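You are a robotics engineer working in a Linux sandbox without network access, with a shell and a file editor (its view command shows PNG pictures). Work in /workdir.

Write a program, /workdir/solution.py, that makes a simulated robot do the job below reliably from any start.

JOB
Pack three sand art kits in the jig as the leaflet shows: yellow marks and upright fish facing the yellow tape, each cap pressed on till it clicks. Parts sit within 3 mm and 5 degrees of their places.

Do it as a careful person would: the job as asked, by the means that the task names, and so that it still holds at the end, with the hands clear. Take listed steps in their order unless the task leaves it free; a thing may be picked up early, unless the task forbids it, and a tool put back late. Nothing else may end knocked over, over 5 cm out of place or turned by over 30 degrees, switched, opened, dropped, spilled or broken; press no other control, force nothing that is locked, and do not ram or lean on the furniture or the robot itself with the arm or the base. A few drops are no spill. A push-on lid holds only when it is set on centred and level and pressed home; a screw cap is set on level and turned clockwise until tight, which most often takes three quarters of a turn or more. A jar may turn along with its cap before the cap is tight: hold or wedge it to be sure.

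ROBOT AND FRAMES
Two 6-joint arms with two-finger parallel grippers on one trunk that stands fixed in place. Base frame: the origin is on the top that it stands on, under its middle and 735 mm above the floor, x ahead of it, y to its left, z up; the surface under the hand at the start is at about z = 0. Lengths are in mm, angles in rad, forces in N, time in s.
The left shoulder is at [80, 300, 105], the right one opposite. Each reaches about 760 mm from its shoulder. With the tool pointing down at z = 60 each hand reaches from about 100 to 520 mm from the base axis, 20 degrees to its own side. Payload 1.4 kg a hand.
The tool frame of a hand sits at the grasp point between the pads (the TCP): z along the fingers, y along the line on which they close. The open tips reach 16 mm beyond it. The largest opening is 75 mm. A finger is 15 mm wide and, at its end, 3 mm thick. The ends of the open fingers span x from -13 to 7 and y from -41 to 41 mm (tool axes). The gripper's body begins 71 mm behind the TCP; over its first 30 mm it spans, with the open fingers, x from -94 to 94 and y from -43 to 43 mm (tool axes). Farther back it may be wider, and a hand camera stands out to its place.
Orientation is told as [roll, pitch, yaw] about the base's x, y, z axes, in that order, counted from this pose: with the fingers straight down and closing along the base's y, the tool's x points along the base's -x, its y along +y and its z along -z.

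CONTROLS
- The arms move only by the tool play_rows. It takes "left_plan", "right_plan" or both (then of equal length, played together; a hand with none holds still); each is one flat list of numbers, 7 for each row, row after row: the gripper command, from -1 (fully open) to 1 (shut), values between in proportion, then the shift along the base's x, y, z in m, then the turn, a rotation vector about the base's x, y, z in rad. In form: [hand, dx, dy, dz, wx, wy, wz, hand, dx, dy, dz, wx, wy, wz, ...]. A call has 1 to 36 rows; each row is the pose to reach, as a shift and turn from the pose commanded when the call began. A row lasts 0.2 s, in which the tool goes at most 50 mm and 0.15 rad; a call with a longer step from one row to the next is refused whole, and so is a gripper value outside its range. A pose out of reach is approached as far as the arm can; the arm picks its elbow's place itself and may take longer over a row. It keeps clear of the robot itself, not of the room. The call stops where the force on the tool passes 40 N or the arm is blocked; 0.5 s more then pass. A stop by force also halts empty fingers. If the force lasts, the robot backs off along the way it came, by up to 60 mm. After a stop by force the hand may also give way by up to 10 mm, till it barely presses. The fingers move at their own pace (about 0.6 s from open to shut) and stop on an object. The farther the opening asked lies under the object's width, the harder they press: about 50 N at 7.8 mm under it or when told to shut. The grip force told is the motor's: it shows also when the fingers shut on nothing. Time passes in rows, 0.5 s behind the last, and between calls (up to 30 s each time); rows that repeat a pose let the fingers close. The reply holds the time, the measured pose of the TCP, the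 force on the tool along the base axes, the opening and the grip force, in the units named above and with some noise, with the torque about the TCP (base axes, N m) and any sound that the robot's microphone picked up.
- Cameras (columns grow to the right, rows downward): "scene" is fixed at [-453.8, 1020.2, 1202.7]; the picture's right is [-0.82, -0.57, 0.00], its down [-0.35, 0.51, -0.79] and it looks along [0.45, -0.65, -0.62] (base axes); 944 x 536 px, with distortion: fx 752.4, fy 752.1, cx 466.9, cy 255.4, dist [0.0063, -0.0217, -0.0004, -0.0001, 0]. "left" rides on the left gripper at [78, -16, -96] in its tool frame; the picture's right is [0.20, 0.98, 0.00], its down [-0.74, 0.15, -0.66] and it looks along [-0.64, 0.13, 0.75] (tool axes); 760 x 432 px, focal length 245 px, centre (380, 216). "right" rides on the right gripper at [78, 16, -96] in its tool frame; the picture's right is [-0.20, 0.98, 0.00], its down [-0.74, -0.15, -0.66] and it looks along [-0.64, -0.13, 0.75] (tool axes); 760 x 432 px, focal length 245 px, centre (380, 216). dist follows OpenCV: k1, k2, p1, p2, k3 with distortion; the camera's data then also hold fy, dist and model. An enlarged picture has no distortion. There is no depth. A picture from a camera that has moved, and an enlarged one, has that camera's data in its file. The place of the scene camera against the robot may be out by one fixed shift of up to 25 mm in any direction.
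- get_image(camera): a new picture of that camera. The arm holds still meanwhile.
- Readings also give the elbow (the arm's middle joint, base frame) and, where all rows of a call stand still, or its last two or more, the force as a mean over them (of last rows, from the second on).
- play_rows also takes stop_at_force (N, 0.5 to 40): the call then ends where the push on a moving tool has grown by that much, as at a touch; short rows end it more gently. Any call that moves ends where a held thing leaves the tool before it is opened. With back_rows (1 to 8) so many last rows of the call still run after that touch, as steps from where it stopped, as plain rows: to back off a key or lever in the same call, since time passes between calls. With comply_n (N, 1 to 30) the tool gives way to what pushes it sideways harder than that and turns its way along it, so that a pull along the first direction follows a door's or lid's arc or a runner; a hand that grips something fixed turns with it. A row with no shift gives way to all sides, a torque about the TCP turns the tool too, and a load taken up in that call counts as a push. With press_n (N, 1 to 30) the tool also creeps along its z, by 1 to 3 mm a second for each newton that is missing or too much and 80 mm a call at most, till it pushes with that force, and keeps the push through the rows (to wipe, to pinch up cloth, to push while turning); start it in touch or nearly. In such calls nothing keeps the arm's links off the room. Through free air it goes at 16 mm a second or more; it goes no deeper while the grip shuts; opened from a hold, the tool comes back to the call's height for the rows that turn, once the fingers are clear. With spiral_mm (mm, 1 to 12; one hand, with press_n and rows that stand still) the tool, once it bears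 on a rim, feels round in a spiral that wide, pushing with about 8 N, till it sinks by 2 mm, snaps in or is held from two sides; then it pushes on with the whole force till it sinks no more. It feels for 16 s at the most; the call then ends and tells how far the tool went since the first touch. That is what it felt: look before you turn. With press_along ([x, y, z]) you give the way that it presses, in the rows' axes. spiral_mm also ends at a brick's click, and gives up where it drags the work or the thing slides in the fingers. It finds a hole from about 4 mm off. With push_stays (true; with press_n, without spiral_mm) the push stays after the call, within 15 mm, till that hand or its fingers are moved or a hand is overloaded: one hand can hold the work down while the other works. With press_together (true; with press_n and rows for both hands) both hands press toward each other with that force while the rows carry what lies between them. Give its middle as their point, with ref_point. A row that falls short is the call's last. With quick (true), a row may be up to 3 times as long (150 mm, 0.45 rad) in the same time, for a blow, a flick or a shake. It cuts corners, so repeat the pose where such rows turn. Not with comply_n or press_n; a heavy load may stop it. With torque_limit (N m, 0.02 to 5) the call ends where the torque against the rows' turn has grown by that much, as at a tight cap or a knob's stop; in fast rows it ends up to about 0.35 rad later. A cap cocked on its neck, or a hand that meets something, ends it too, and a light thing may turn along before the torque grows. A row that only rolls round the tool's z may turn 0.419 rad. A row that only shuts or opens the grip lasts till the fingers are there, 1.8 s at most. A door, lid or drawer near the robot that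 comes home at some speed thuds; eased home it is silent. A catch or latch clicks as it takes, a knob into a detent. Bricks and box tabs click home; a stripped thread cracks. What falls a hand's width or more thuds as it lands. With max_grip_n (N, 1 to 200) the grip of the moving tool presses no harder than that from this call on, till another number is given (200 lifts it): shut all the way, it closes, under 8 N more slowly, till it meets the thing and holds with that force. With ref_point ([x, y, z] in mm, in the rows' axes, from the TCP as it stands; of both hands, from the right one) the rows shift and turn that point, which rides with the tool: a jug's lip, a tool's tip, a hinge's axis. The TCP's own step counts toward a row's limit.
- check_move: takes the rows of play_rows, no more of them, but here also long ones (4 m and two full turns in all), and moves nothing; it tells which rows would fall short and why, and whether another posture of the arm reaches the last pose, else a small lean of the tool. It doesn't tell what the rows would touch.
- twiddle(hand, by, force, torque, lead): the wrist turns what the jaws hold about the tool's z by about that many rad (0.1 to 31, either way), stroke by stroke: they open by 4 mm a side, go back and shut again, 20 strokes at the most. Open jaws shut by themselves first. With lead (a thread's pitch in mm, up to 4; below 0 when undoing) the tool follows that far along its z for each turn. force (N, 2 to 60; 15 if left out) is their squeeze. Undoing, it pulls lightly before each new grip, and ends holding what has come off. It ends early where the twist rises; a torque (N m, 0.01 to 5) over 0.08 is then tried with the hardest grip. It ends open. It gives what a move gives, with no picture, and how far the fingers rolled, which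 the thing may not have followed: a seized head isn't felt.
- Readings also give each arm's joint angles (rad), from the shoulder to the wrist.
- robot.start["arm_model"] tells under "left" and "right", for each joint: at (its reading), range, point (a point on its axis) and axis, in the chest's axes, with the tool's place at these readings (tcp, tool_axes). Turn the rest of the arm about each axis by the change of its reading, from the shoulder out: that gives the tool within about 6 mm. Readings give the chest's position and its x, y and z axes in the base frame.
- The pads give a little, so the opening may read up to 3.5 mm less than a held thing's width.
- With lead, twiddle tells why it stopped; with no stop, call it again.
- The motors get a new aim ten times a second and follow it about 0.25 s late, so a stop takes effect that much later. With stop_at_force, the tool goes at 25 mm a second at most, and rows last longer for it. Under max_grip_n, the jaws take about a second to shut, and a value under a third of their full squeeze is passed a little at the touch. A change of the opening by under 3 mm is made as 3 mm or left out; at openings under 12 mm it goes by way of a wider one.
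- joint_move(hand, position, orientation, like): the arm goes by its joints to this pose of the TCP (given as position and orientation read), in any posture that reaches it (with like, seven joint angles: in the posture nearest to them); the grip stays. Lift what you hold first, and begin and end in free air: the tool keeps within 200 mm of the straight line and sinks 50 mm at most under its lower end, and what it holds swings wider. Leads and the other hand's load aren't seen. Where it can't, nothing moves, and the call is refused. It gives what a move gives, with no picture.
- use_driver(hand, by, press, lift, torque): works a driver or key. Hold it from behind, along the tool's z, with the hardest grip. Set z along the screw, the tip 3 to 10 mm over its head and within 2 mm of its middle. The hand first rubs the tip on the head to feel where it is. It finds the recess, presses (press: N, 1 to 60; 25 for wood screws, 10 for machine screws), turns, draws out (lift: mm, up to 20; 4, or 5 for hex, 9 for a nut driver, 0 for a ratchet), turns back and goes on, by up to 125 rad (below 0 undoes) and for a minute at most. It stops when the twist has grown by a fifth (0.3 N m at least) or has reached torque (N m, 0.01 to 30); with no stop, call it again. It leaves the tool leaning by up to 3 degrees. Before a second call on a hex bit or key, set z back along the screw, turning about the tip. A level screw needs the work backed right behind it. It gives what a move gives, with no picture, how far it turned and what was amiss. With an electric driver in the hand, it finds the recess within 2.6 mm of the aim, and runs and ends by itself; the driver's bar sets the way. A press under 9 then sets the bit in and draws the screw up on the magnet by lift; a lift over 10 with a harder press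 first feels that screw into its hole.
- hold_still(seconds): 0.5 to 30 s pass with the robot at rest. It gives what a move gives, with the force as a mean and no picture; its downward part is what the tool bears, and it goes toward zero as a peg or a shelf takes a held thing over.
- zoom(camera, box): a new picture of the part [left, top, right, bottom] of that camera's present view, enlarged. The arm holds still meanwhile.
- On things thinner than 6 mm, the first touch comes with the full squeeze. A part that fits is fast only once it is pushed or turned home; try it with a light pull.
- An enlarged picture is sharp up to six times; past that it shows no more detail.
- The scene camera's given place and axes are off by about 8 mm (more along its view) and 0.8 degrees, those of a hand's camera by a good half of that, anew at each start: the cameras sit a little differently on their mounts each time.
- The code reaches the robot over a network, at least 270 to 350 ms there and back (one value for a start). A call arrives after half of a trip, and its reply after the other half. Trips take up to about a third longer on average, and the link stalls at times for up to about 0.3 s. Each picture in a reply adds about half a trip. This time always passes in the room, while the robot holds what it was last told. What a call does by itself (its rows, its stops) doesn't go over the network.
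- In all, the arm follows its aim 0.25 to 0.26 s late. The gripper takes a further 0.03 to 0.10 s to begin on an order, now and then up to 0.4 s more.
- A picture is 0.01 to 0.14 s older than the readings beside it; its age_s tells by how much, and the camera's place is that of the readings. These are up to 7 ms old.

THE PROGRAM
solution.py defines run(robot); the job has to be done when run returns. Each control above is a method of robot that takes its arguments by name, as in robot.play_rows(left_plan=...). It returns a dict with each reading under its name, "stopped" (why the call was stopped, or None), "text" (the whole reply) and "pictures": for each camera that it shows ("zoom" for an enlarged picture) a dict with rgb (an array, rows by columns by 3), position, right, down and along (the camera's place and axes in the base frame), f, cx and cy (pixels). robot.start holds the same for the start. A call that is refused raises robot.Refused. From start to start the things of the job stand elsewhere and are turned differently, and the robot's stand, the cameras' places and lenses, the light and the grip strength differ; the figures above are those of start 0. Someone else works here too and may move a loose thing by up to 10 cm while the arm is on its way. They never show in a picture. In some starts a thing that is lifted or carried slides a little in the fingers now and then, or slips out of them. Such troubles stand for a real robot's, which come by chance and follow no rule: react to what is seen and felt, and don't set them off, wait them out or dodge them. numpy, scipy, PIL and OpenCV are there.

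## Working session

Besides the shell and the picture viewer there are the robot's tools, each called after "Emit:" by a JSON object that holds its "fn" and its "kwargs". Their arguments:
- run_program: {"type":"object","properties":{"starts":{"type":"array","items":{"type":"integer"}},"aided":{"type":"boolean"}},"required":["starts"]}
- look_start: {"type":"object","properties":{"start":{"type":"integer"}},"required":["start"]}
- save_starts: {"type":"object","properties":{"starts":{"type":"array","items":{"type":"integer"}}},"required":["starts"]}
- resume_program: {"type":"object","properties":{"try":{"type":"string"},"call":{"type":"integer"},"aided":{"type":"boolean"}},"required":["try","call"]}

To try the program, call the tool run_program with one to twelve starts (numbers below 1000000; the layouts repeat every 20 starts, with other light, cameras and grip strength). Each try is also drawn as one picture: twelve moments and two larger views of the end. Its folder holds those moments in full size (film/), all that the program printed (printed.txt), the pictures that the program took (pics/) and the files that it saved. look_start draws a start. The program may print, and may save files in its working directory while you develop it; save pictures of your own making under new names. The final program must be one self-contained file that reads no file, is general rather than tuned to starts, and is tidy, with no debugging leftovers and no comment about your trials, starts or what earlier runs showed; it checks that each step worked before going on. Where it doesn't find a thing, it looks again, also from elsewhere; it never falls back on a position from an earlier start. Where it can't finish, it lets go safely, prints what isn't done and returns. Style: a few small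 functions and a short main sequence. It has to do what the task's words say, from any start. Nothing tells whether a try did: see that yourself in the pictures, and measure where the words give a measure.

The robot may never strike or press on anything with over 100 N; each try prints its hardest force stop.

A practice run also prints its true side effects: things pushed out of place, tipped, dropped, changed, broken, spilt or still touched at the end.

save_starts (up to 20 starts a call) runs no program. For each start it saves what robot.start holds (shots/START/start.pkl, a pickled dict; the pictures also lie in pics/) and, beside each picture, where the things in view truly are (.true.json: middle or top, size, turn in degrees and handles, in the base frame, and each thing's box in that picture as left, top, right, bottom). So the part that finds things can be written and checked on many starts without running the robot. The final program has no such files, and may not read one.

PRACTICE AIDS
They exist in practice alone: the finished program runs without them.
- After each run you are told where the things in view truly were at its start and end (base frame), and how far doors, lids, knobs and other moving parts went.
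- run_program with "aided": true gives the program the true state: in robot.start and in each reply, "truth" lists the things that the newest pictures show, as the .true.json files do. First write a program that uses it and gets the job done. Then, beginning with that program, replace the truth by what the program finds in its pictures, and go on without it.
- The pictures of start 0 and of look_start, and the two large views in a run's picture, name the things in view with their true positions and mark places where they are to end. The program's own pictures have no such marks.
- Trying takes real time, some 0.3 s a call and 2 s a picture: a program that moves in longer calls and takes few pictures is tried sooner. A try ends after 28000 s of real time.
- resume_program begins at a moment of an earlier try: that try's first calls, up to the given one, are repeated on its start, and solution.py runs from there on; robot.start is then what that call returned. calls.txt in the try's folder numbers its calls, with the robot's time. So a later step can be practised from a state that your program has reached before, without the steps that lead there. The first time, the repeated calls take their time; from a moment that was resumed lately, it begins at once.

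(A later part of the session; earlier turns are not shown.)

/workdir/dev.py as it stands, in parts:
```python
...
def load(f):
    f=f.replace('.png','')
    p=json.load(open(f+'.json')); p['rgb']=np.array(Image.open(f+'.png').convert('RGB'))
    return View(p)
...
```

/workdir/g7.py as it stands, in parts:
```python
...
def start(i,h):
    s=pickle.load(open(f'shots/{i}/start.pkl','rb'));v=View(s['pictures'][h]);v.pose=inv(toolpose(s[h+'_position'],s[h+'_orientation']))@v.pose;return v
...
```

```bash
cd /workdir && cat src/h_arm.py src/i_cell.py src/j_survey.py
```

```text
# ---------------------------------------------------------------- an arm

SLOP = spread(HERE, 1.3, 0.5)    # what the joints' errors leave unexplained of the tool's pose
Hold = namedtuple('Hold', 'part grasp gap')


class Arm:
    def __init__(self, cell, name, side):
        self.cell, self.name, self.side = cell, name, side
        self.base = np.array([60, 300 * side, 105.0])
        self.joints = Joints(cell.belief, Frame(cell.belief, None, shift(*self.base), spread(HERE, 8, 0)))
        self.tool = Thing(cell.belief, None, self.joints, HERE, SLOP)
        self.grip, self.hold = -1, None
        self.read(cell.robot.start)
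        self.camera = Camera(cell.belief, cell.robot, name, self.tool, self.told, spread(HERE, 4, 0.3))

    def read(self, reply):
        self.told = shift(*reply[self.name + '_position']) @ turn('xyz', np.degrees(reply[self.name + '_orientation'])) @ DOWN
        self.gap, joints = reply[self.name + '_finger_gap'], inverse(self.base, self.told)[0]
        self.tool.fade(np.exp(-np.linalg.norm(joints - self.joints.read)), SLOP)
        self.joints.read, self.tool.shape = joints, fingers(round(self.gap))

    def posture(self):
        return self.joints.read + self.joints.error

    def solve(self, poses):
        """The postures for poses of the tool, and how far (rad) they keep from the arm's limits."""
        joints, slack = inverse(self.joints.origin(), poses @ inv(self.tool.local))
        read = joints - self.joints.error
        return joints, np.minimum(np.minimum(read - LOWER, UPPER - read).min(-1), slack)

    def balls(self):
        balls = hand_balls(self.side, self.gap)
        return np.vstack([balls, part_balls(self.hold.part.shape, self.hold.part.local)]) if self.hold else balls

    def boxes(self):
        tool, places, _ = forward(self.joints.origin(), self.posture())
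        links = np.vstack([np.linspace(places[1], places[2], 4), np.linspace(places[2], places[3], 4)[1:], places[4:5]])
        return [(links[..., None] + (-40, 40), HERE), (hand_boxes(self.gap), tool)]

    def shapes(self):
        """The hand and the two long links, which may hide things from a camera."""
        _, places, axes = forward(self.joints.origin(), self.posture())
        links = shift(*places[1:3].T)
        for link, way in zip(links, np.diff(places[1:4], axis=0) / [[UPPER_ARM], [FOREARM]]):
            link[:3, :3] = np.c_[np.cross(axes[1], way), axes[1], way]
        return [(self.tool.shape, self.tool.world())] + [(LINK, link) for link in links]

    def play(self, steps, **options):
        """Plays rows (shift in mm, turn) that count from where the tool is."""
        plan = np.c_[np.full(len(steps), self.grip), steps * (1e-3, 1e-3, 1e-3, 1, 1, 1)]
        reply = self.cell.robot.play_rows(**{self.name + '_plan': plan.ravel().tolist()}, **options)
        for arm in self.cell.arms:
            arm.read(reply)
        if self.hold and self.gap < self.hold.gap - max(0.6, self.hold.gap / 4):
            raise Setback('a part slipped out of the fingers')
        if reply['stopped'] and not options:
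            raise Setback(reply['stopped'])
        return reply

    def follow(self, postures, pace=40):
        """Takes the tool through some postures, by at most `pace` mm a row."""
        poses = np.vstack([[self.told], forward(self.base, np.array(postures) - self.joints.error)[0]])
        steps = untwist(inv(poses[:-1]) @ poses[1:])
        lasts = np.maximum(np.linalg.norm(steps[:, :3], axis=1) / pace, np.linalg.norm(steps[:, 3:], axis=1) / 0.12)
        clock = np.r_[0, np.cumsum(lasts + 1e-6)]
        place = np.interp(np.linspace(0, clock[-1], int(clock[-1]) + 2)[1:], clock, np.arange(len(poses)))
        leg = np.minimum(place.astype(int), len(steps) - 1)
        rows, origin = poses[leg] @ twist(steps[leg] * (place - leg)[:, None]), self.told
        for chunk in np.array_split(rows, len(rows) // 24 + 1):
            self.play(np.c_[chunk[:, :3, 3] - origin[:3, 3], untwist(chunk @ inv(origin))[:, 3:]])
            origin = chunk[-1]

    def slide(self, *poses, pace=15):
        """Moves the tool straight through some poses nearby."""
        joints, margin = self.solve(np.array(poses))
        if margin.min() < -0.04:
            raise Setback('a pose is out of reach')
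        self.follow(joints, pace)

    def travel(self, goal):
        """Goes to a posture, round whatever is in the way."""
        obstacles, balls = self.cell.obstacles(self), self.balls()
        ends = np.array([self.posture(), goal])
        room = obstacles.clearance(self, ends, balls) - 1

        def free(joints):
            needed = (room + 30 * np.linalg.norm(joints[:, None] - ends, axis=2)).min(1)
            return obstacles.clearance(self, joints, balls) > np.minimum(needed, 18)

        self.follow(find_way(*ends, free))

    def reach(self, *poses):
        """Travels to the first of these poses that is easy to reach, or else to the last."""
        joints, margin = self.solve(np.array(poses))
        easy = (margin > 0.04) & (self.cell.obstacles(self).clearance(self, joints, self.balls()) > 6)
        if not easy.any() and margin[-1] < -0.02:
            raise Setback('a pose is out of reach')
        self.travel(joints[easy.argmax() if easy.any() else -1])

    def park(self):
        rest = np.array([0, -0.3, 1.05, 0.45, 0, 0])
        if abs(self.posture() - rest).max() > 0.2:
            self.travel(rest)

    def look_down_on(self, point, distance):
        """Brings the camera to one of the places from which it sees a point well, clear of the fingers."""
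        joints = RNG.uniform(LOWER + 0.15, UPPER - 0.15, (40000, 6))
        joints[:, 0] = np.arctan2(*(point - self.base)[1::-1]) + joints[:, 0] / 3
        cameras = forward(self.joints.origin(), joints)[0] @ self.camera.local
        sight = point - cameras[:, :3, 3]
        far = np.linalg.norm(sight, axis=1)
        aim = np.einsum('nc,nck->nk', sight / far[:, None], cameras[:, :3, :3])
        flaw = 2 * np.linalg.norm(aim - (0, -0.33, 0.94), axis=1) + abs(np.log(far / distance)) + sight[:, 2] / far
        joints = joints[np.argsort(flaw)[:400]]
        free = self.cell.obstacles(self).clearance(self, joints, self.balls()) > 30
        if not free.any():
            raise Setback('no place to look from')
        self.travel(joints[free.argmax()])

    def set_gap(self, gap, force=200):
        self.grip = float(np.clip(1 - 2 * gap / 75, -1, 1))
        self.play(np.zeros((1, 6)), max_grip_n=force)


# ---------------------------------------------------------------- the work place

TRUNK = np.reshape([(-150, 48, -48, 48, 0, 70), (-150, 25, -30, 30, 0, 800), (20, 100, 260, 340, 0, 130),
                    (20, 100, -340, -260, 0, 130), (-900, -130, -900, 900, 0, 900), (730, 900, -900, 900, 0, 900)], (-1, 3, 2))


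def surroundings(right, left, far):
    """Boxes for what stands round the job's things: baskets and walls beside them, the leaflet behind."""
    beside = np.reshape([(150, 900, -1999, right - 25, 0, 90), (150, 900, left + 40, 1999, 0, 80),
                         (-900, 900, -1999, right - 230, 0, 900), (-900, 900, left + 400, 1999, 0, 900)], (-1, 3, 2))
    return [(beside, HERE), (np.reshape((0, 300, right + 60, left - 120, 0, 305), (1, 3, 2)), shift(far) @ turn('y', 30))]


def level_doubt(pose, mm, degrees, rise=0.0, tilt=0.0):
    """The doubt of a thing that may have slid and turned on the table."""
    return spread(inv(pose) @ shift(*pose[:3, 3]), (mm, mm, rise), (tilt, tilt, degrees))


class Cell:
    """The robot and all that it knows of the table."""

    def __init__(self, robot):
        self.robot, self.belief, self.things, self.failures = robot, Belief(), [], []
        self.keep_out = surroundings(-520, 560, 400) + [(np.reshape((110, 900, -900, 900, 0, 135), (1, 3, 2)), HERE)]
        self.arms = [Arm(self, 'left', 1), Arm(self, 'right', -1)]
        self.scene = Camera(self.belief, robot, 'scene', None, HERE, spread(HERE, 15, 0.8))
        self.probe = Thing(self.belief, None, None, HERE, np.zeros((6, 6)))

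    def add(self, shape, parent=None, local=shift(z=-9000), doubt=np.zeros((6, 6)), depth=0):
        self.things.append(Thing(self.belief, shape, parent, local, doubt, depth))
        return self.things[-1]

    def all(self, *shapes):
        return [thing for thing in self.things if thing.shape in shapes]

    def obstacles(self, arm=None, but=None):
        """What a moving arm must keep clear of; with no arm given, only what stands on the table."""
        tools = [other.tool for other in self.arms if arm in (other, None)]
        boxes = [(thing.shape.boxes, thing.world()) for thing in self.things if thing is not but and thing.parent not in tools]
        boxes += [box for other in self.arms if other.tool not in tools for box in other.boxes()]
        return Obstacles(boxes + [(TRUNK, HERE)] + self.keep_out)

    def riders(self, thing):
        return [(rider.shape, inv(thing.world()) @ rider.world()) for rider in self.things if rider.rides(thing)]

    def measure(self, view, thing, stand_in=None):
        """Fits a thing to a view, near to where it, or a stand-in, is believed to be."""
        view.pose, frame = view.camera.world(), stand_in or thing
        others = [(other.shape, other.world()) for other in self.things if other is not thing and not other.rides(thing)]
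        others += [shape for arm in self.arms for shape in arm.shapes()[arm.tool is thing:]]
        return fit(view, thing.shape, self.riders(thing), frame.world(), others, self.belief.doubt(frame, view.camera))

    def observe(self, view, thing, least=0.2):
        """Learns a thing's pose from a view, and tells whether the view shows it."""
        found = self.measure(view, thing)
        seen = found.merit > least and found.count > 30
        if seen:
            self.belief.learn(thing, view.camera, found)
        return seen

    def look(self, arm):
        """Takes a picture and brings the jig, rack and tray, and with them the arm, up to date."""
        view = arm.camera.picture()
        for thing in self.all(JIG, RACK, TRAY):
            thing.loosen(level_doubt(thing.world(), 0.4, 0.1))
            marks = apply(inv(arm.camera.world()) @ thing.world(), thing.shape.marks)
            if (view.shows(marks) & (dot(marks, marks) < 600 ** 2)).mean() > 0.7:
                self.observe(view, thing, 0.35)
        return view

    def overview(self, point, arm=None):
        """A view of a place from above, by the given hand or else by the nearer one."""
        arm = arm or self.arms[int(point[1] < 0)]
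        self.arms[arm.side > 0].park()
        arm.look_down_on(np.r_[point[:2], 0], 350)
        view = self.look(arm)
        self.observe(view, arm.tool, 0.4)
        return view

    def find(self, view, thing, rests, area, least):
        """Searches a view for a thing that lies anywhere in an area, and tells whether it was found."""
        view.pose, best = view.camera.world(), (least, None, None)
        taken = Obstacles([(TRUNK, HERE)] + [(other.shape.boxes, other.world()) for other in self.things
                                             if other is not thing and not other.rides(thing)])
        size = np.ptp(thing.shape.bounds, axis=1).max()
        uneven = (4, 3) if size < 200 else (0, 0)
        for pose in hunt(view, thing.shape.carrying(self.riders(thing)), rests, area):
            self.probe.put(None, pose, level_doubt(pose, size / 25, 5, *uneven))
            found = self.measure(view, thing, self.probe)
            merit = found.merit * np.sqrt(found.share)
            if merit > best[0] and taken.distance(apply(found.pose, thing.shape.bounds.mean(1)[None]))[0] > 0:
                best = merit, pose, found
        _, pose, found = best
        if found:
            thing.put(None, pose, level_doubt(pose, 60, 20, *uneven))
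            self.belief.learn(thing, view.camera, found)
        return bool(found)


# ---------------------------------------------------------------- finding the things

TABLE_AREA = (130, 460, -560, 620)
RACK_SLOTS = ((BOARD, -50, (0.8, 1, 0.3), (1.5, 0.3, 0.8)), (STRIP, 33, (1, 1, 0.3), (2.5, 1.5, 3)), (STICK, 85, (1, 1, 0.3), (3, 3, 0)))
LYING = [turn('x', -90) @ shift(y=-12), turn('x', 90) @ shift(y=12)]
CAP_RESTS = [shift(z=9) @ rest for rest in [HERE] + LYING]


def near(thing, reach):
    return (thing.world()[:2, 3:] + (-reach, reach)).ravel()


def locate(cell, thing, rests, area):
    """Searches an area for a thing, by the scene camera and then by the hands from one place after
    another.  What is found must also show in a second view from close by."""
    x0, x1, y0, y1 = area
    for attempt in range(8):
        thing.put(None, shift(z=-9000), np.zeros((6, 6)))
        if attempt:
            view = cell.overview(((x0 + x1) / 2, y0 + (y1 - y0) * ((attempt * 0.618 + 0.15) % 1)))
        else:
            view = cell.scene.picture(np.array(list(itertools.product((x0, x1), (y0, y1), (0, 100)))))
        if cell.find(view, thing, rests, area, 0.3):
            view = cell.overview(thing.world()[:2, 3])
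            if thing.shape is CAP:
                view = view.camera.picture(apply(thing.world(), CAP.marks * 3))
            if cell.find(view, thing, rests, near(thing, 50), 0.42):
                return
    raise Setback('something of the job is not to be seen')


def survey(cell):
    """Finds the jig, the rack, the tray and the caps, and learns from them how far the arms are out."""
    jig, rack, tray = [cell.add(shape) for shape in (JIG, RACK, TRAY)]
    for y in ROWS:
        cell.add(CASE, tray, shift(58, y, 11), spread(HERE, (0.8, 0.8, 0.3), (0.5, 0.3, 0.8)), 14)
        for shape, x, mm, degrees in RACK_SLOTS:
            cell.add(shape, rack, shift(x, y, 12), spread(HERE, mm, degrees), 21.5)
    for arm in cell.arms:
        arm.follow([arm.posture() - (0, 0.35, 0, 0, 0, 0)])
        arm.park()
    for thing in (jig, rack, tray):
        locate(cell, thing, [HERE], TABLE_AREA)
    marks = np.concatenate([apply(thing.world(), thing.shape.marks) for thing in (rack, tray)])
    cell.keep_out = surroundings(marks[:, 1].min(), marks[:, 1].max(), apply(rack.world(), RACK.marks)[:, 0].max())
    for arm in cell.arms[::-1]:
        for thing in sorted((jig, rack, tray), key=lambda thing: -arm.side * thing.world()[1, 3])[:2] * 2:
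            cell.overview(thing.world()[:2, 3], arm)
    for _ in POCKETS:
        locate(cell, cell.add(CAP, depth=10), CAP_RESTS, near(tray, 160))
```

```bash
cd /workdir && cat src/k_act.py devtail.py build.sh mockall.sh
```

```text
# ---------------------------------------------------------------- handling parts

POKES = ((0, 0), (2.5, 0), (-2.5, 0), (0, 1.2), (0, -1.2), (5, 0), (-5, 0), (7.5, 0), (-7.5, 0))


def corners(thing, low=-np.inf, high=np.inf):
    """The corners of a thing, or of its slice between two heights."""
    bounds = np.vstack([thing.shape.bounds[:2], thing.shape.bounds[2].clip(low, high)])
    return apply(thing.world(), np.array(list(itertools.product(*bounds))))


def take(cell, arm, kind, part, grasp, spin):
    """Closes the fingers on a part, guided by the hand's camera."""
    def goal(back):
        return part.world() @ spin @ kind.pose[grasp] @ shift(z=-back)

    width, back = kind.width[grasp], kind.standoff[grasp]
    arm.set_gap(width + PLAY)
    arm.reach(goal(back + 25), goal(back + 12), goal(back))
    view = cell.look(arm)
    for other in cell.arms:
        if part.parent is other.tool:
            cell.observe(view, other.tool)
    for step in (back, 10):
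        if not cell.observe(arm.camera.picture(corners(part)), part, 0.12):
            raise Setback(f'a {kind.name} is not where it was')
        arm.slide(goal(step))
    cell.observe(arm.camera.picture(corners(part)), part)
    arm.slide(goal(4))
    arm.slide(goal(0))
    arm.set_gap(0, kind.force)
    if not max(width - 4.5, 0.5) < arm.gap < width + 3:
        arm.set_gap(width + PLAY)
        arm.slide(goal(back))
        raise Setback(f'the fingers missed a {kind.name}')
    off = untwist(inv(arm.tool.world()) @ goal(0)) * (1, 0, 1, 0, 1, 0)
    part.put(arm.tool, twist(off) @ inv(kind.pose[grasp]), spread(kind.pose[grasp], (0.8, 0.3, 0.8), (0.6, 0.8, 0.6)))
    part.seat, arm.hold = None, Hold(part, grasp, arm.gap)


def let_go(arm, kind, way):
    """Opens the fingers and draws them back by a step in the tool's frame."""
    grasp, arm.hold = arm.hold.grasp, None
    arm.set_gap(kind.width[grasp] + PLAY)
    arm.slide(arm.tool.world() @ way)


def pick_up(cell, arm, kind, part, grasp, spin):
    take(cell, arm, kind, part, grasp, spin)
    start = arm.tool.world()
    arm.slide(shift(z=part.depth + HOVER) @ start, pace=8)
    if arm.solve(shift(z=part.depth + HOVER + 15) @ start)[1] > 0.03:
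        arm.slide(shift(z=part.depth + HOVER + 15) @ start)


def hand_over(cell, giver, taker, kind, grasp):
    part, held, _ = giver.hold
    pose, ease = meeting(giver, taker, inv(part.local), kind.pose[grasp], kind.standoff[[held, grasp]] + 25, cell.obstacles())
    if ease < 0.03:
        raise Setback('the hands have no place to meet')
    taker.park()
    giver.reach(pose @ inv(part.local))
    cell.observe(giver.camera.picture(corners(part)), part)
    take(cell, taker, kind, part, grasp, HERE)
    let_go(giver, kind, shift(z=-kind.standoff[held] - 20))


def put(cell, arm, kind, seat, spin):
    """Brings the held part over its seat, lines it up by eye and lowers it in."""
    def goal(sink):
        return entry(arm, seat.parent.world() @ seat.local @ spin, seat.depth, sink, kind.tilt) @ inv(part.local)

    def lag(sink):
        return (part.world() - goal(sink) @ part.local)[:3, 3]

    def line_up(sink):
        arm.slide(goal(sink), pace=8)
        mouth = corners(part, high=40)
        view = arm.camera.picture(np.vstack([mouth, mouth - UP * 35]))
        seat.parent.loosen(level_doubt(seat.parent.world(), 0.2, 0.1))
        cell.observe(view, seat.parent)
        cell.observe(view, part)

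    part, grasp, _ = arm.hold
    arm.reach(goal(-HOVER - 20), goal(-HOVER - 10), goal(-HOVER))
    view = cell.look(arm)
    if not cell.observe(view, seat.parent, 0.12):
        raise Setback(f'the place for a {kind.name} is not where it was')
    for sink in (-HOVER, -10, -6):
        line_up(sink)
    sighted, across = part.local, kind.pose[grasp][:3, 1]
    for along, aside in POKES:
        part.local = sighted @ shift(*along * np.cross(across, UP) + aside * across)
        for sink in (-4, 0, 10):
            arm.slide(goal(sink), pace=4)
        say('      poke', along, aside, 'lag in seat frame', (seat.parent.world() @ seat.local)[:3, :3].T @ lag(sink))
        if lag(10)[2] < 5:
            break
        arm.slide(goal(-4))
    else:
        part.local = sighted
        arm.slide(goal(-HOVER))
        raise Setback(f'a {kind.name} would not go in')
    deepest = kind.sink(seat.depth)[grasp]
    for sink in [sink for sink in (22, 45) if sink < deepest - 6] + [deepest]:
        arm.slide(goal(sink), pace=6)
        say('      lag', sink, lag(sink))
    if kind is CAPS:
        arm.play(np.zeros((10, 6)), press_n=25, press_along=[0, 0, -1])
        say('      lag', lag(deepest))
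        arm.play(np.zeros((3, 6)))
    part.put(seat.parent, seat.local @ spin, spread(HERE, (0.6, 0.6, 0.4), (1, 0.4, 0.6)))
    part.seat, part.depth = seat, seat.depth
    let_go(arm, kind, shift(*arm.tool.world()[2, :3] * 10) if seat.depth > 50 else shift(z=-kind.standoff[grasp]))
    view = cell.look(arm)
    cell.observe(view, part)


# ---------------------------------------------------------------- the job

def plan(cell, kind, seats):
    """The part to be packed next, its seat, the route there, and how the part is to be turned at both ends."""
    def tables(thing, pose, depth, tilt, but):
        obstacles = cell.obstacles(but=but)
        scores, spins = np.array([ease(arm, kind, pose, depth, obstacles, tilt) for arm in cell.arms]).transpose(1, 0, 2)
        for failed, index, grasp in cell.failures:
            scores[index, grasp] *= 0.5 if failed is thing else 1
        return scores, spins.astype(int)

    holders = [arm for arm in cell.arms if arm.hold]
    if holders:
        parts, taking = [holders[0].hold.part], np.zeros((1, 2, 2, len(kind.pose)), int)
        taking[0, 0, cell.arms.index(holders[0]), holders[0].hold.grasp] = 1
    else:
        parts = [part for part in cell.all(kind.shape) if not part.seat]
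        taking = [tables(part, part.world(), part.depth, 0, part) for part in parts]
    leaving = [tables(seat, seat.parent.world() @ seat.local, seat.depth, kind.tilt, None) for seat in seats]
    routes = [[best_route(kind, start[0], end[0]) for end in leaving] for start in taking]
    costs = np.minimum([[cost for cost, _ in row] for row in routes], 99)
    p, s = min(zip(*linear_sum_assignment(costs)), key=lambda pair: costs[pair])
    if costs[p, s] == 99:
        raise Setback(f'no {kind.name} can be brought to its place')
    route = routes[p][s][1]
    return parts[p], seats[s], route, kind.turns[[taking[p][1][route[0]], leaving[s][1][route[-1]]]]


def advance(cell, kind, seats):
    """Takes the next step with a part: picks it up, hands it over or puts it in."""
    part, seat, route, spins = plan(cell, kind, seats)
    (index, grasp), holds = route[0], any(arm.hold for arm in cell.arms)
    arm, other = cell.arms[index], cell.arms[1 - index]
    try:
        if holds and len(route) > 1:
            hand_over(cell, arm, other, kind, route[1][1])
        elif holds:
            other.park()
            put(cell, arm, kind, seat, spins[1])
        else:
            other.park()
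            pick_up(cell, arm, kind, part, grasp, spins[0])
    except Setback:
        cell.failures.append((seat if holds else part, *route[-1 if holds else 0]))
        raise


def pack(cell, kind, seats):
    setbacks = 0
    while seats := [seat for seat in seats if not any(thing.seat is seat for thing in cell.things)]:
        try:
            advance(cell, kind, seats)
        except Setback:
            setbacks += 1
            if setbacks > 2:
                raise


def run(robot):
    cell = Cell(robot)
    survey(cell)
    pack(cell, CASES, [Seat(cell.all(JIG)[0], shift(x, 0, 10.5), 29.5) for x in POCKETS])
    for kind, place, depth in ((BOARDS, (0, 5.6, 2), 106), (STRIPS, (-22, -2.73, 2), 106), (STICKS, (28.05, -2.71, 2), 106),
                               (CAPS, (0, 0, 93.6), 14.4)):
        pack(cell, kind, [Seat(case, shift(*place), depth) for case in cell.all(CASE)])
    for arm in cell.arms:
        arm.park()


# ---- development only
import pickle, time, traceback, sys
np.set_printoptions(precision=2,suppress=True,linewidth=200)
LOG=[];NAMES={id(v):k for k,v in list(globals().items()) if isinstance(v,Shape)}
def nm(s): return NAMES.get(id(s),'fingers')
def gapof(s): return None if id(s) in NAMES else round(2*float(s.quads[8,0,1]))
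def ref(s): return nm(s) if id(s) in NAMES else gapof(s)
STATE={'n':0,'out':open('log.txt','w'),'cell':None}
def say(*a): print(*a,file=STATE['out'],flush=True)
class Rec:
    def __init__(s,robot): s.r=robot;s.start=robot.start;s.Refused=robot.Refused
    def __getattr__(s,k):
        def call(**a):
            r=getattr(s.r,k)(**a);STATE['n']+=1;STATE['last']=r
            for p in r.get('pictures',{}).values(): p['n']=STATE['n']
            if 'truth' in r: LOG.append(('truth',STATE['n'],r['truth']))
            if k=='play_rows':
                h='left' if 'left_plan' in a else 'right';pl=np.reshape(a[h+'_plan'],(-1,7))
                LOG.append(('play',STATE['n'],h,pl,{x:y for x,y in a.items() if 'plan' not in x},{x[len(h)+1:]:y for x,y in r.items() if x.startswith(h)},r['stopped']))
                o={x:y for x,y in a.items() if 'plan' not in x}
                extra={x:y for x,y in r.items() if not x.startswith(('left','right','chest','arm_model')) and x not in('text','pictures','truth','time') and y is not None}
                say(f"#{STATE['n']} t={r['time']:.0f} {h} rows={len(pl)} d={pl[-1,1:4]*1000} p={np.array(r[h+'_position'])} f={np.array(r[h+'_contact_force'])} gap={r[h+'_finger_gap']}",o or '',extra or '')
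                if r['stopped'] or 'press_n' in o or 'ound' in r['text'] or 'heard' in r['text']: say('   TEXT',' | '.join(l for l in r['text'].split('\n') if not l.startswith(('left','right','chest','time')))[:600])
            else: say(f"#{STATE['n']} {k}",a)
            return r
        return call
_vi=View.__init__
def _vinit(s,p,c=None):
    _vi(s,p,c);s.n=p.get('n',0);s.told=s.pose.copy()
View.__init__=_vinit
_fit=fit
def fit(view,shape,riders,guess,others,doubt):
    views=[view];f=_fit(view,shape,riders,guess,others,doubt)
    LOG.append(('fit',STATE['n'],[(v.n,v.pose.copy(),v.told[:3,3],v.f,v.centre) for v in views],ref(shape),[(ref(s),p) for s,p in riders],guess,[(ref(s),p.astype(np.float32)) for s,p in others],doubt,tuple(f)))
    d=untwist(inv(guess)@f.pose);d[3:]=np.degrees(d[3:]);sd=np.sqrt((doubt**2).sum(1));sd[3:]=np.degrees(sd[3:])
    if not STATE.get('quiet'): say(f'    fit[{len(LOG)-1}] {nm(shape)} merit {f.merit:.2f} n {f.count} sh {f.share:.2f} step {d} sd {sd}')
    return f
_find=Cell.find
def _f(s,view,thing,*a):
    STATE['quiet']=1;k=len(LOG);r=_find(s,view,thing,*a);STATE['quiet']=0
    m=sorted([(round(float(l[-1][0]*l[-1][2]**.5),2),i+k) for i,l in enumerate(LOG[k:]) if l[0]=='fit'])[::-1][:4]
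    say('    find',view.camera.name,nm(thing.shape),r,m,thing.world()[:3,3],round(yaw_of(thing.world()),1),thing.world()[2,:3]);return r
Cell.find=_f
def _wrap(name):
    f=globals()[name]
    def g(*a,**k):
        say('>>',name,*[getattr(x,'name',None) or (nm(x.shape)+str(x.world()[:3,3].round()) if isinstance(x,Thing) else x if isinstance(x,(int,np.integer)) else '') for x in a]);return f(*a,**k)
    globals()[name]=g
for _n in ('survey','locate','take','put','hand_over','recover','press_home','check'):
    if _n in globals(): _wrap(_n)
_ci=Cell.__init__
def _c(s,r): STATE['cell']=s;_ci(s,r)
Cell.__init__=_c
_si=Setback.__init__
def _s(s,*a): say('!! SETBACK',*a);_si(s,*a)
Setback.__init__=_s
_run=run
def run(robot):
    t0=time.process_time()
    try: _run(Rec(robot))
    except Exception: print(traceback.format_exc().split('\n')[-2][:150]);traceback.print_exc(file=STATE['out'])
    c=STATE['cell']
    for t in c.things: say('END',nm(t.shape),apply(t.world(),t.shape.bounds.mean(1)[None])[0],round(yaw_of(t.world()),1),bool(t.seat))
    for a in c.arms: say('ARM',a.name,np.degrees(a.joints.error),a.joints.origin()-a.base,a.camera.local[:3,3])
    print('cpu %.0f calls %d'%(time.process_time()-t0,STATE['n']))
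    pickle.dump(LOG,open('log.pkl','wb'))
#!/bin/bash
cd /workdir; if [ "$1" = final ]; then cat src/[a-z]_*.py > solution.py; else cat src/[a-z]_*.py devtail.py > solution.py; fi; python -m py_compile solution.py && wc -l solution.py
export OMP_NUM_THREADS=1 OPENBLAS_NUM_THREADS=1; cd /workdir; (python mock.py 0 1 2 3 4 5 6 7 8 9 > v/mock1.txt 2>&1 & python mock.py 10 11 12 13 14 15 16 17 18 19 > v/mock2.txt 2>&1; wait); cat v/mock1.txt v/mock2.txt | grep -v "^  File\|^    \|^cpu\|^Setback" | sed 's/Traceback.*/TB/' | paste -sd' ' | sed 's/ \([0-9]*:\)/\n\1/g; s/  */ /g' | cut -c1-200
```

```bash
cd /workdir && cat mock.py lg.py rep.py pic.py && ls runs runs/011* | head -50
```

```text
"""kinematic mock with oracle vision: checks the logic only"""
import sys,os,glob,json,pickle,time
os.makedirs('/workdir/v/mock',exist_ok=True);sys.path.insert(0,'/workdir')
from kin import layout
os.chdir('/workdir/v/mock')
def play(i):
    G={};src=''.join(open(f).read() for f in sorted(glob.glob('/workdir/src/[a-z]_*.py')))+open('/workdir/devtail.py').read().replace("'log.txt'",f"'log{i}.txt'")
    open('all.py','w').write(src);exec(compile(src,'all.py','exec'),G);globals().update({k:v for k,v in G.items() if k not in('run','time','sys')})
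    L=layout(i);J=shift(*L['jig'][0]['centre'][:2])@turn('z',L['jig'][0]['yaw'])
    R=shift(L['strip'][1]['centre'][0],L['strip'][1]['centre'][1]+33)@turn('z',-90)
    c=L['case'][1];T=shift(*c['centre'][:2])@turn('z',c['yaw'])@shift(-58)
    caps=[shift(*c['centre'])@turn('z',c['yaw'])@turn('x',-c['tilt'])@shift(z=-24) for c in L['cap']]
    true={id(JIG):[J],id(RACK):[R],id(TRAY):[T],id(CAP):caps}
    class Robot:
        Refused=RuntimeError
        def __init__(s):
            s.start=pickle.load(open(f'/workdir/shots/{i}/start.pkl','rb'));s.st={k:v for k,v in s.start.items() if k!='pictures'};s.worst=99;s.pics=0
        def play_rows(s,left_plan=None,right_plan=None,**o):
            h='left' if left_plan else 'right';P=np.reshape(left_plan or right_plan,(-1,7));assert len(P)<=36
            arm=STATE['cell'].arms[h=='right'];Rs=Rotation.from_rotvec(np.vstack([[0,0,0],P[:,4:]]))
            assert (Rs[1:]*Rs[:-1].inv()).magnitude().max()<.15 and np.linalg.norm(np.diff(np.vstack([[0,0,0],P[:,1:4]]),axis=0),axis=1).max()<.05
            Ts=np.tile(arm.told,(len(P),1,1));Ts[:,:3,3]+=P[:,1:4]*1000;Ts[:,:3,:3]=Rs[1:].as_matrix()@arm.told[:3,:3]
            q,sl=inverse(arm.base,Ts);m=np.minimum(np.minimum(q-LOWER,UPPER-q).min(1),sl).min()
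            if m<0: say('   MOCK limit',m);print('limit',round(m,3),end=' ')
            s.st[h+'_position']=Ts[-1,:3,3];s.st[h+'_orientation']=Rotation.from_matrix((Ts[-1]@DOWN)[:3,:3]).as_euler('xyz')
            gap=(1-P[-1,0])*37.5
            if gap<1:
                f=sys._getframe()
                while f and f.f_code.co_name!='take': f=f.f_back
                gap=f.f_locals['width']-1 if f and f.f_locals['arm'] is arm else s.st[h+'_finger_gap']
            s.st[h+'_finger_gap']=gap;s.st['time']+=.2*len(P)+.85
            return dict(s.st)
        def get_image(s,camera): s.pics+=1;return {'pictures':{camera:dict(s.start['pictures'][camera])}}
        def zoom(s,camera,box): s.pics+=1;assert min(box)>=0 and camera=='scene' or box[2]<=760 and box[3]<=432;return {'pictures':{'zoom':dict(s.start['pictures'][camera])}}
    def ofit(views,shape,riders,guess,others,doubt):
        return Fit(.8,200,1,guess,np.diag([4]*3+[1e4]*3),np.zeros(6))
    def ofind(s,view,thing,rests,area,least):
        if not hasattr(thing,'mock'): thing.mock=true[id(thing.shape)].pop(0)
        thing.put(None,thing.mock,spread(HERE,1,.1));return True
    if not os.environ.get('REAL'): G['fit']=ofit;Cell.find=ofind
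    r=Robot();print(i,end=': ');G['run'](r)
    t=open(f'log{i}.txt').read();print('   t=%.0f pics %d handovers %d setbacks'%(r.st['time'],r.pics,t.count('>> hand_over')),[l[11:] for l in t.split('\n') if l.startswith('!!')],'done',sum(bool(x.seat) for x in STATE['cell'].things),flush=True)
for i in map(int,sys.argv[1:]): play(i)
import sys,glob,re
d=glob.glob(f'/workdir/runs/{sys.argv[1]}*')[0];L=open(d+'/log.txt').read().split('\n')
if len(sys.argv)==2:
    n='';out=''
    for l in L:
        if l.startswith('#'): n=l.split()[0]
        if l.startswith(('>>','!!','   TEXT','Trace')): out+=f'{n} {" ".join(l.split()[1:])[:110]} | ' if l[0]!='!' else f'{n} !!{l[10:130]} | '
    print(out)
else:
    a,b=int(sys.argv[2]),int(sys.argv[3]);n=0
    for l in L:
        if l.startswith('#'): n=int(l.split()[0][1:])
        if a<=n<=b:
            l=re.sub(r' +',' ',l).replace('[ ','[').replace(' ]',']')
            l=re.sub(r'(\.\d)\d+',r'\1',l) if not 'merit' in l else re.sub(r'(\.\d)\d+(?=[ \]])',r'\1',l.split(' step ')[1]).join([l.split(' step ')[0]+' ',''])
            l=re.sub(r" t=\d+|{'camera.*|left |right ",'',l)
            print(l[:230])
"""replay of logged fits: python rep.py RUN idx idx ... -> v/a.png"""
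from dev import *
import sys
def shp(r): return globals().get(r,LINK) if isinstance(r,str) else fingers(r)
class Run:
    def __init__(s,name):
        s.dir=glob.glob(f'/workdir/runs/{name}*')[0] if not os.path.isdir(name) else name;s.log=pickle.load(open(s.dir+'/log.pkl','rb'))
        calls=[int(l.split()[0][1:]) for l in open(s.dir+'/log.txt') if l.startswith('#') and l.split()[1] in('get_image','zoom')]
        files=sorted([f for f in glob.glob(s.dir+'/pics/*.png') if not os.path.basename(f).startswith('000')],key=lambda f:int(os.path.basename(f).split('_')[0]))
        s.pic=dict(zip(calls,files))
    def get(s,k):
        _,n,vs,shape,riders,guess,others,doubt,f=s.log[k];views=[]
        for vn,pose,*_ in vs:
            v=load(s.pic[vn]);v.pose=pose;views.append(v)
        return views,shp(shape),[(shp(a),b) for a,b in riders],guess,[(shp(a),b.astype(float)) for a,b in others],doubt,Fit(*(f if len(f)==6 else f[:2]+(1,)+f[2:]))
    def show(s,k,guess=False,pose=None,z=1):
        views,shape,riders,g,others,doubt,f=s.get(k);W=shape.carrying(riders)
        im=draw(views[0],[(W,f.pose if pose is None else pose)],others,k=z)
        if guess:
            m=outline(views[0],W,g,others,1,300)[0]
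            for p in (views[0].pixels(apply(inv(views[0].pose)@g,m))+.5)*z-.5: cv2.circle(im,tuple((p*16).astype(int)),10,(255,0,255),-1,cv2.LINE_AA,4)
        cv2.putText(im,f'{k} #{s.log[k][1]} {s.log[k][3]} {f.merit:.2f}',(5,20),0,.6,(255,0,0),2);return im
if __name__=='__main__':
    r=Run(sys.argv[1]);ks=[a for a in sys.argv[2:]]
    ims=[r.show(int(k.rstrip('g')),k.endswith('g')) for k in ks]
    save(ims,'v/a.png',min(len(ims),2 if len(ims)<=4 else 3),1.0 if len(ims)<=4 else .85)
from rep import *
r=Run(sys.argv[1]);ims=[]
for n in sys.argv[2:]:
    im=np.array(Image.open(r.pic[int(n)]).convert('RGB'));im=cv2.resize(im,(760,432),interpolation=cv2.INTER_AREA)
    cv2.putText(im,'#'+n,(5,20),0,.6,(255,0,0),2);ims.append(im)
save(ims,'v/a.png',min(len(ims),2 if len(ims)<=4 else 3),1.0 if len(ims)<=4 else .8)
runs:
002_start10
003_start10
004_start10
005_start10
006_start10
007_start10
007_start30
007_start31
008_start0
008_start1
008_start5
008_start7
009_start10
009_start4
010_start10
010_start4
011_start0
011_start1
011_start10
011_start4
012_start10
012_start30

runs/011_start0:
calls.txt
film
film.png
log.pkl
log.txt
pics
printed.txt
solution.py

runs/011_start1:
calls.txt
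film
film.png
log.pkl
log.txt
pics
printed.txt
solution.py

runs/011_start10:
calls.txt
film
film.png
log.pkl
log.txt
```

```bash
cd /workdir && python lg.py 011_start0 | cut -c1-2500; echo; python - <<'E'
import pickle,numpy as np
for i in range(20):
    s=pickle.load(open(f'shots/{i}/start.pkl','rb'))
    print(i,np.round(s['left_position']),np.round(s['right_position']),np.round(s['left_orientation'],1),np.round(s['right_orientation'],1))
E
```

```text
 survey | #4 locate JIG[ 0. 0. -9000.] | #8 locate RACK[ 0. 0. -9000.] | #12 locate TRAY[ 0. 0. -9000.] | #44 locate CAP[ 0. 0. -9000.] | #49 locate CAP[ 0. 0. -9000.] | #54 locate CAP[ 0. 0. -9000.] | #64 take left case CASE[374. 138. 11.] 94 | #77 put left case | #96 take right case CASE[214. 138. 11.] 97 | #110 hand_over right left case 128 | #112 take left case CASE[442. 22. 420.] 128 | #126 hand_over left right case 31 | #129 take right case CASE[408. 83. 346.] 31 | #144 put right case | #162 take left case CASE[295. 137. 11.] 31 | #176 hand_over left right case 128 | #178 take right case CASE[ 366. -127. 390.] 128 | #191 hand_over right left case 96 | #195 take left case CASE[439. -68. 468.] 96 | #210 put left case | #228 take right board BOARD[ 295. -377. 12.] 66 | #241 put right board | #258 take right board BOARD[ 375. -377. 12.] 60 | #272 put right board | #292 take right board BOARD[ 215. -378. 12.] 66 | #306 put right board | #323 take right strip STRIP[ 214. -461. 12.] 32 | #337 put right strip | #354 take right strip STRIP[ 294. -461. 12.] 32 | #368 put right strip | #385 take right strip STRIP[ 374. -461. 12.] 7 | #399 put right strip | #402 !! the place for a strip is not where it was | #402 put right strip | #404 !! the place for a strip is not where it was | #404 put right strip | #406 !! the place for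 a strip is not where it was | #406 (most recent call last): | 

0 [397. 297. 121.] [ 164. -538.  128.] [-0.  0.  0.] [-0. -0.  0.]
1 [397. 297. 126.] [ 387. -218.  127.] [-0.  0.  0.] [0. 0. 0.]
2 [235. 499. 125.] [ 396. -297.  123.] [ 0.  0. -0.] [ 0.  0. -0.]
3 [399. 297. 128.] [ 166. -536.  126.] [-0.  0.  0.] [0. 0. 0.]
4 [397. 296. 122.] [ 166. -536.  126.] [-0.  0.  0.] [0. 0. 0.]
5 [397. 297. 117.] [ 396. -297.  122.] [-0.  0.  0.] [0. 0. 0.]
6 [397. 297. 122.] [ 167. -536.  127.] [-0.  0.  0.] [-0.  0.  0.]
7 [397. 297. 119.] [ 168. -539.  128.] [-0.  0.  0.] [-0. -0.  0.]
8 [398. 297. 116.] [ 162. -537.  126.] [-0.  0.  0.] [-0. -0.  0.]
9 [398. 296. 107.] [ 398. -297.  124.] [-0.  0.  0.] [ 0.  0. -0.]
10 [398. 297. 109.] [ 160. -540.  123.] [-0.  0.  0.] [0. 0. 0.]
11 [397. 296. 121.] [ 167. -535.  125.] [-0.  0. -0.] [-0.  0.  0.]
12 [397. 296. 120.] [ 183. -533.  125.] [-0.  0.  0.] [-0. -0.  0.]
13 [398. 297. 113.] [ 171. -535.  122.] [-0.  0.  0.] [-0. -0.  0.]
14 [219. 512. 130.] [ 394. -297.  124.] [0. 0. 0.] [ 0.  0. -0.]
15 [396. 297. 119.] [ 160. -540.  124.] [-0.  0.  0.] [-0.  0. -0.]
16 [398. 296. 117.] [ 171. -538.  129.] [-0.  0.  0.] [-0.  0. -0.]
17 [396. 297. 122.] [ 181. -529.  129.] [-0.  0.  0.] [-0. -0. -0.]
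18 [397. 297. 129.] [ 162. -542.  127.] [-0.  0.  0.] [-0. -0.  0.]
19 [396. 297. 121.] [ 174. -533.  123.] [-0.  0.  0.] [0. 0. 0.]
```

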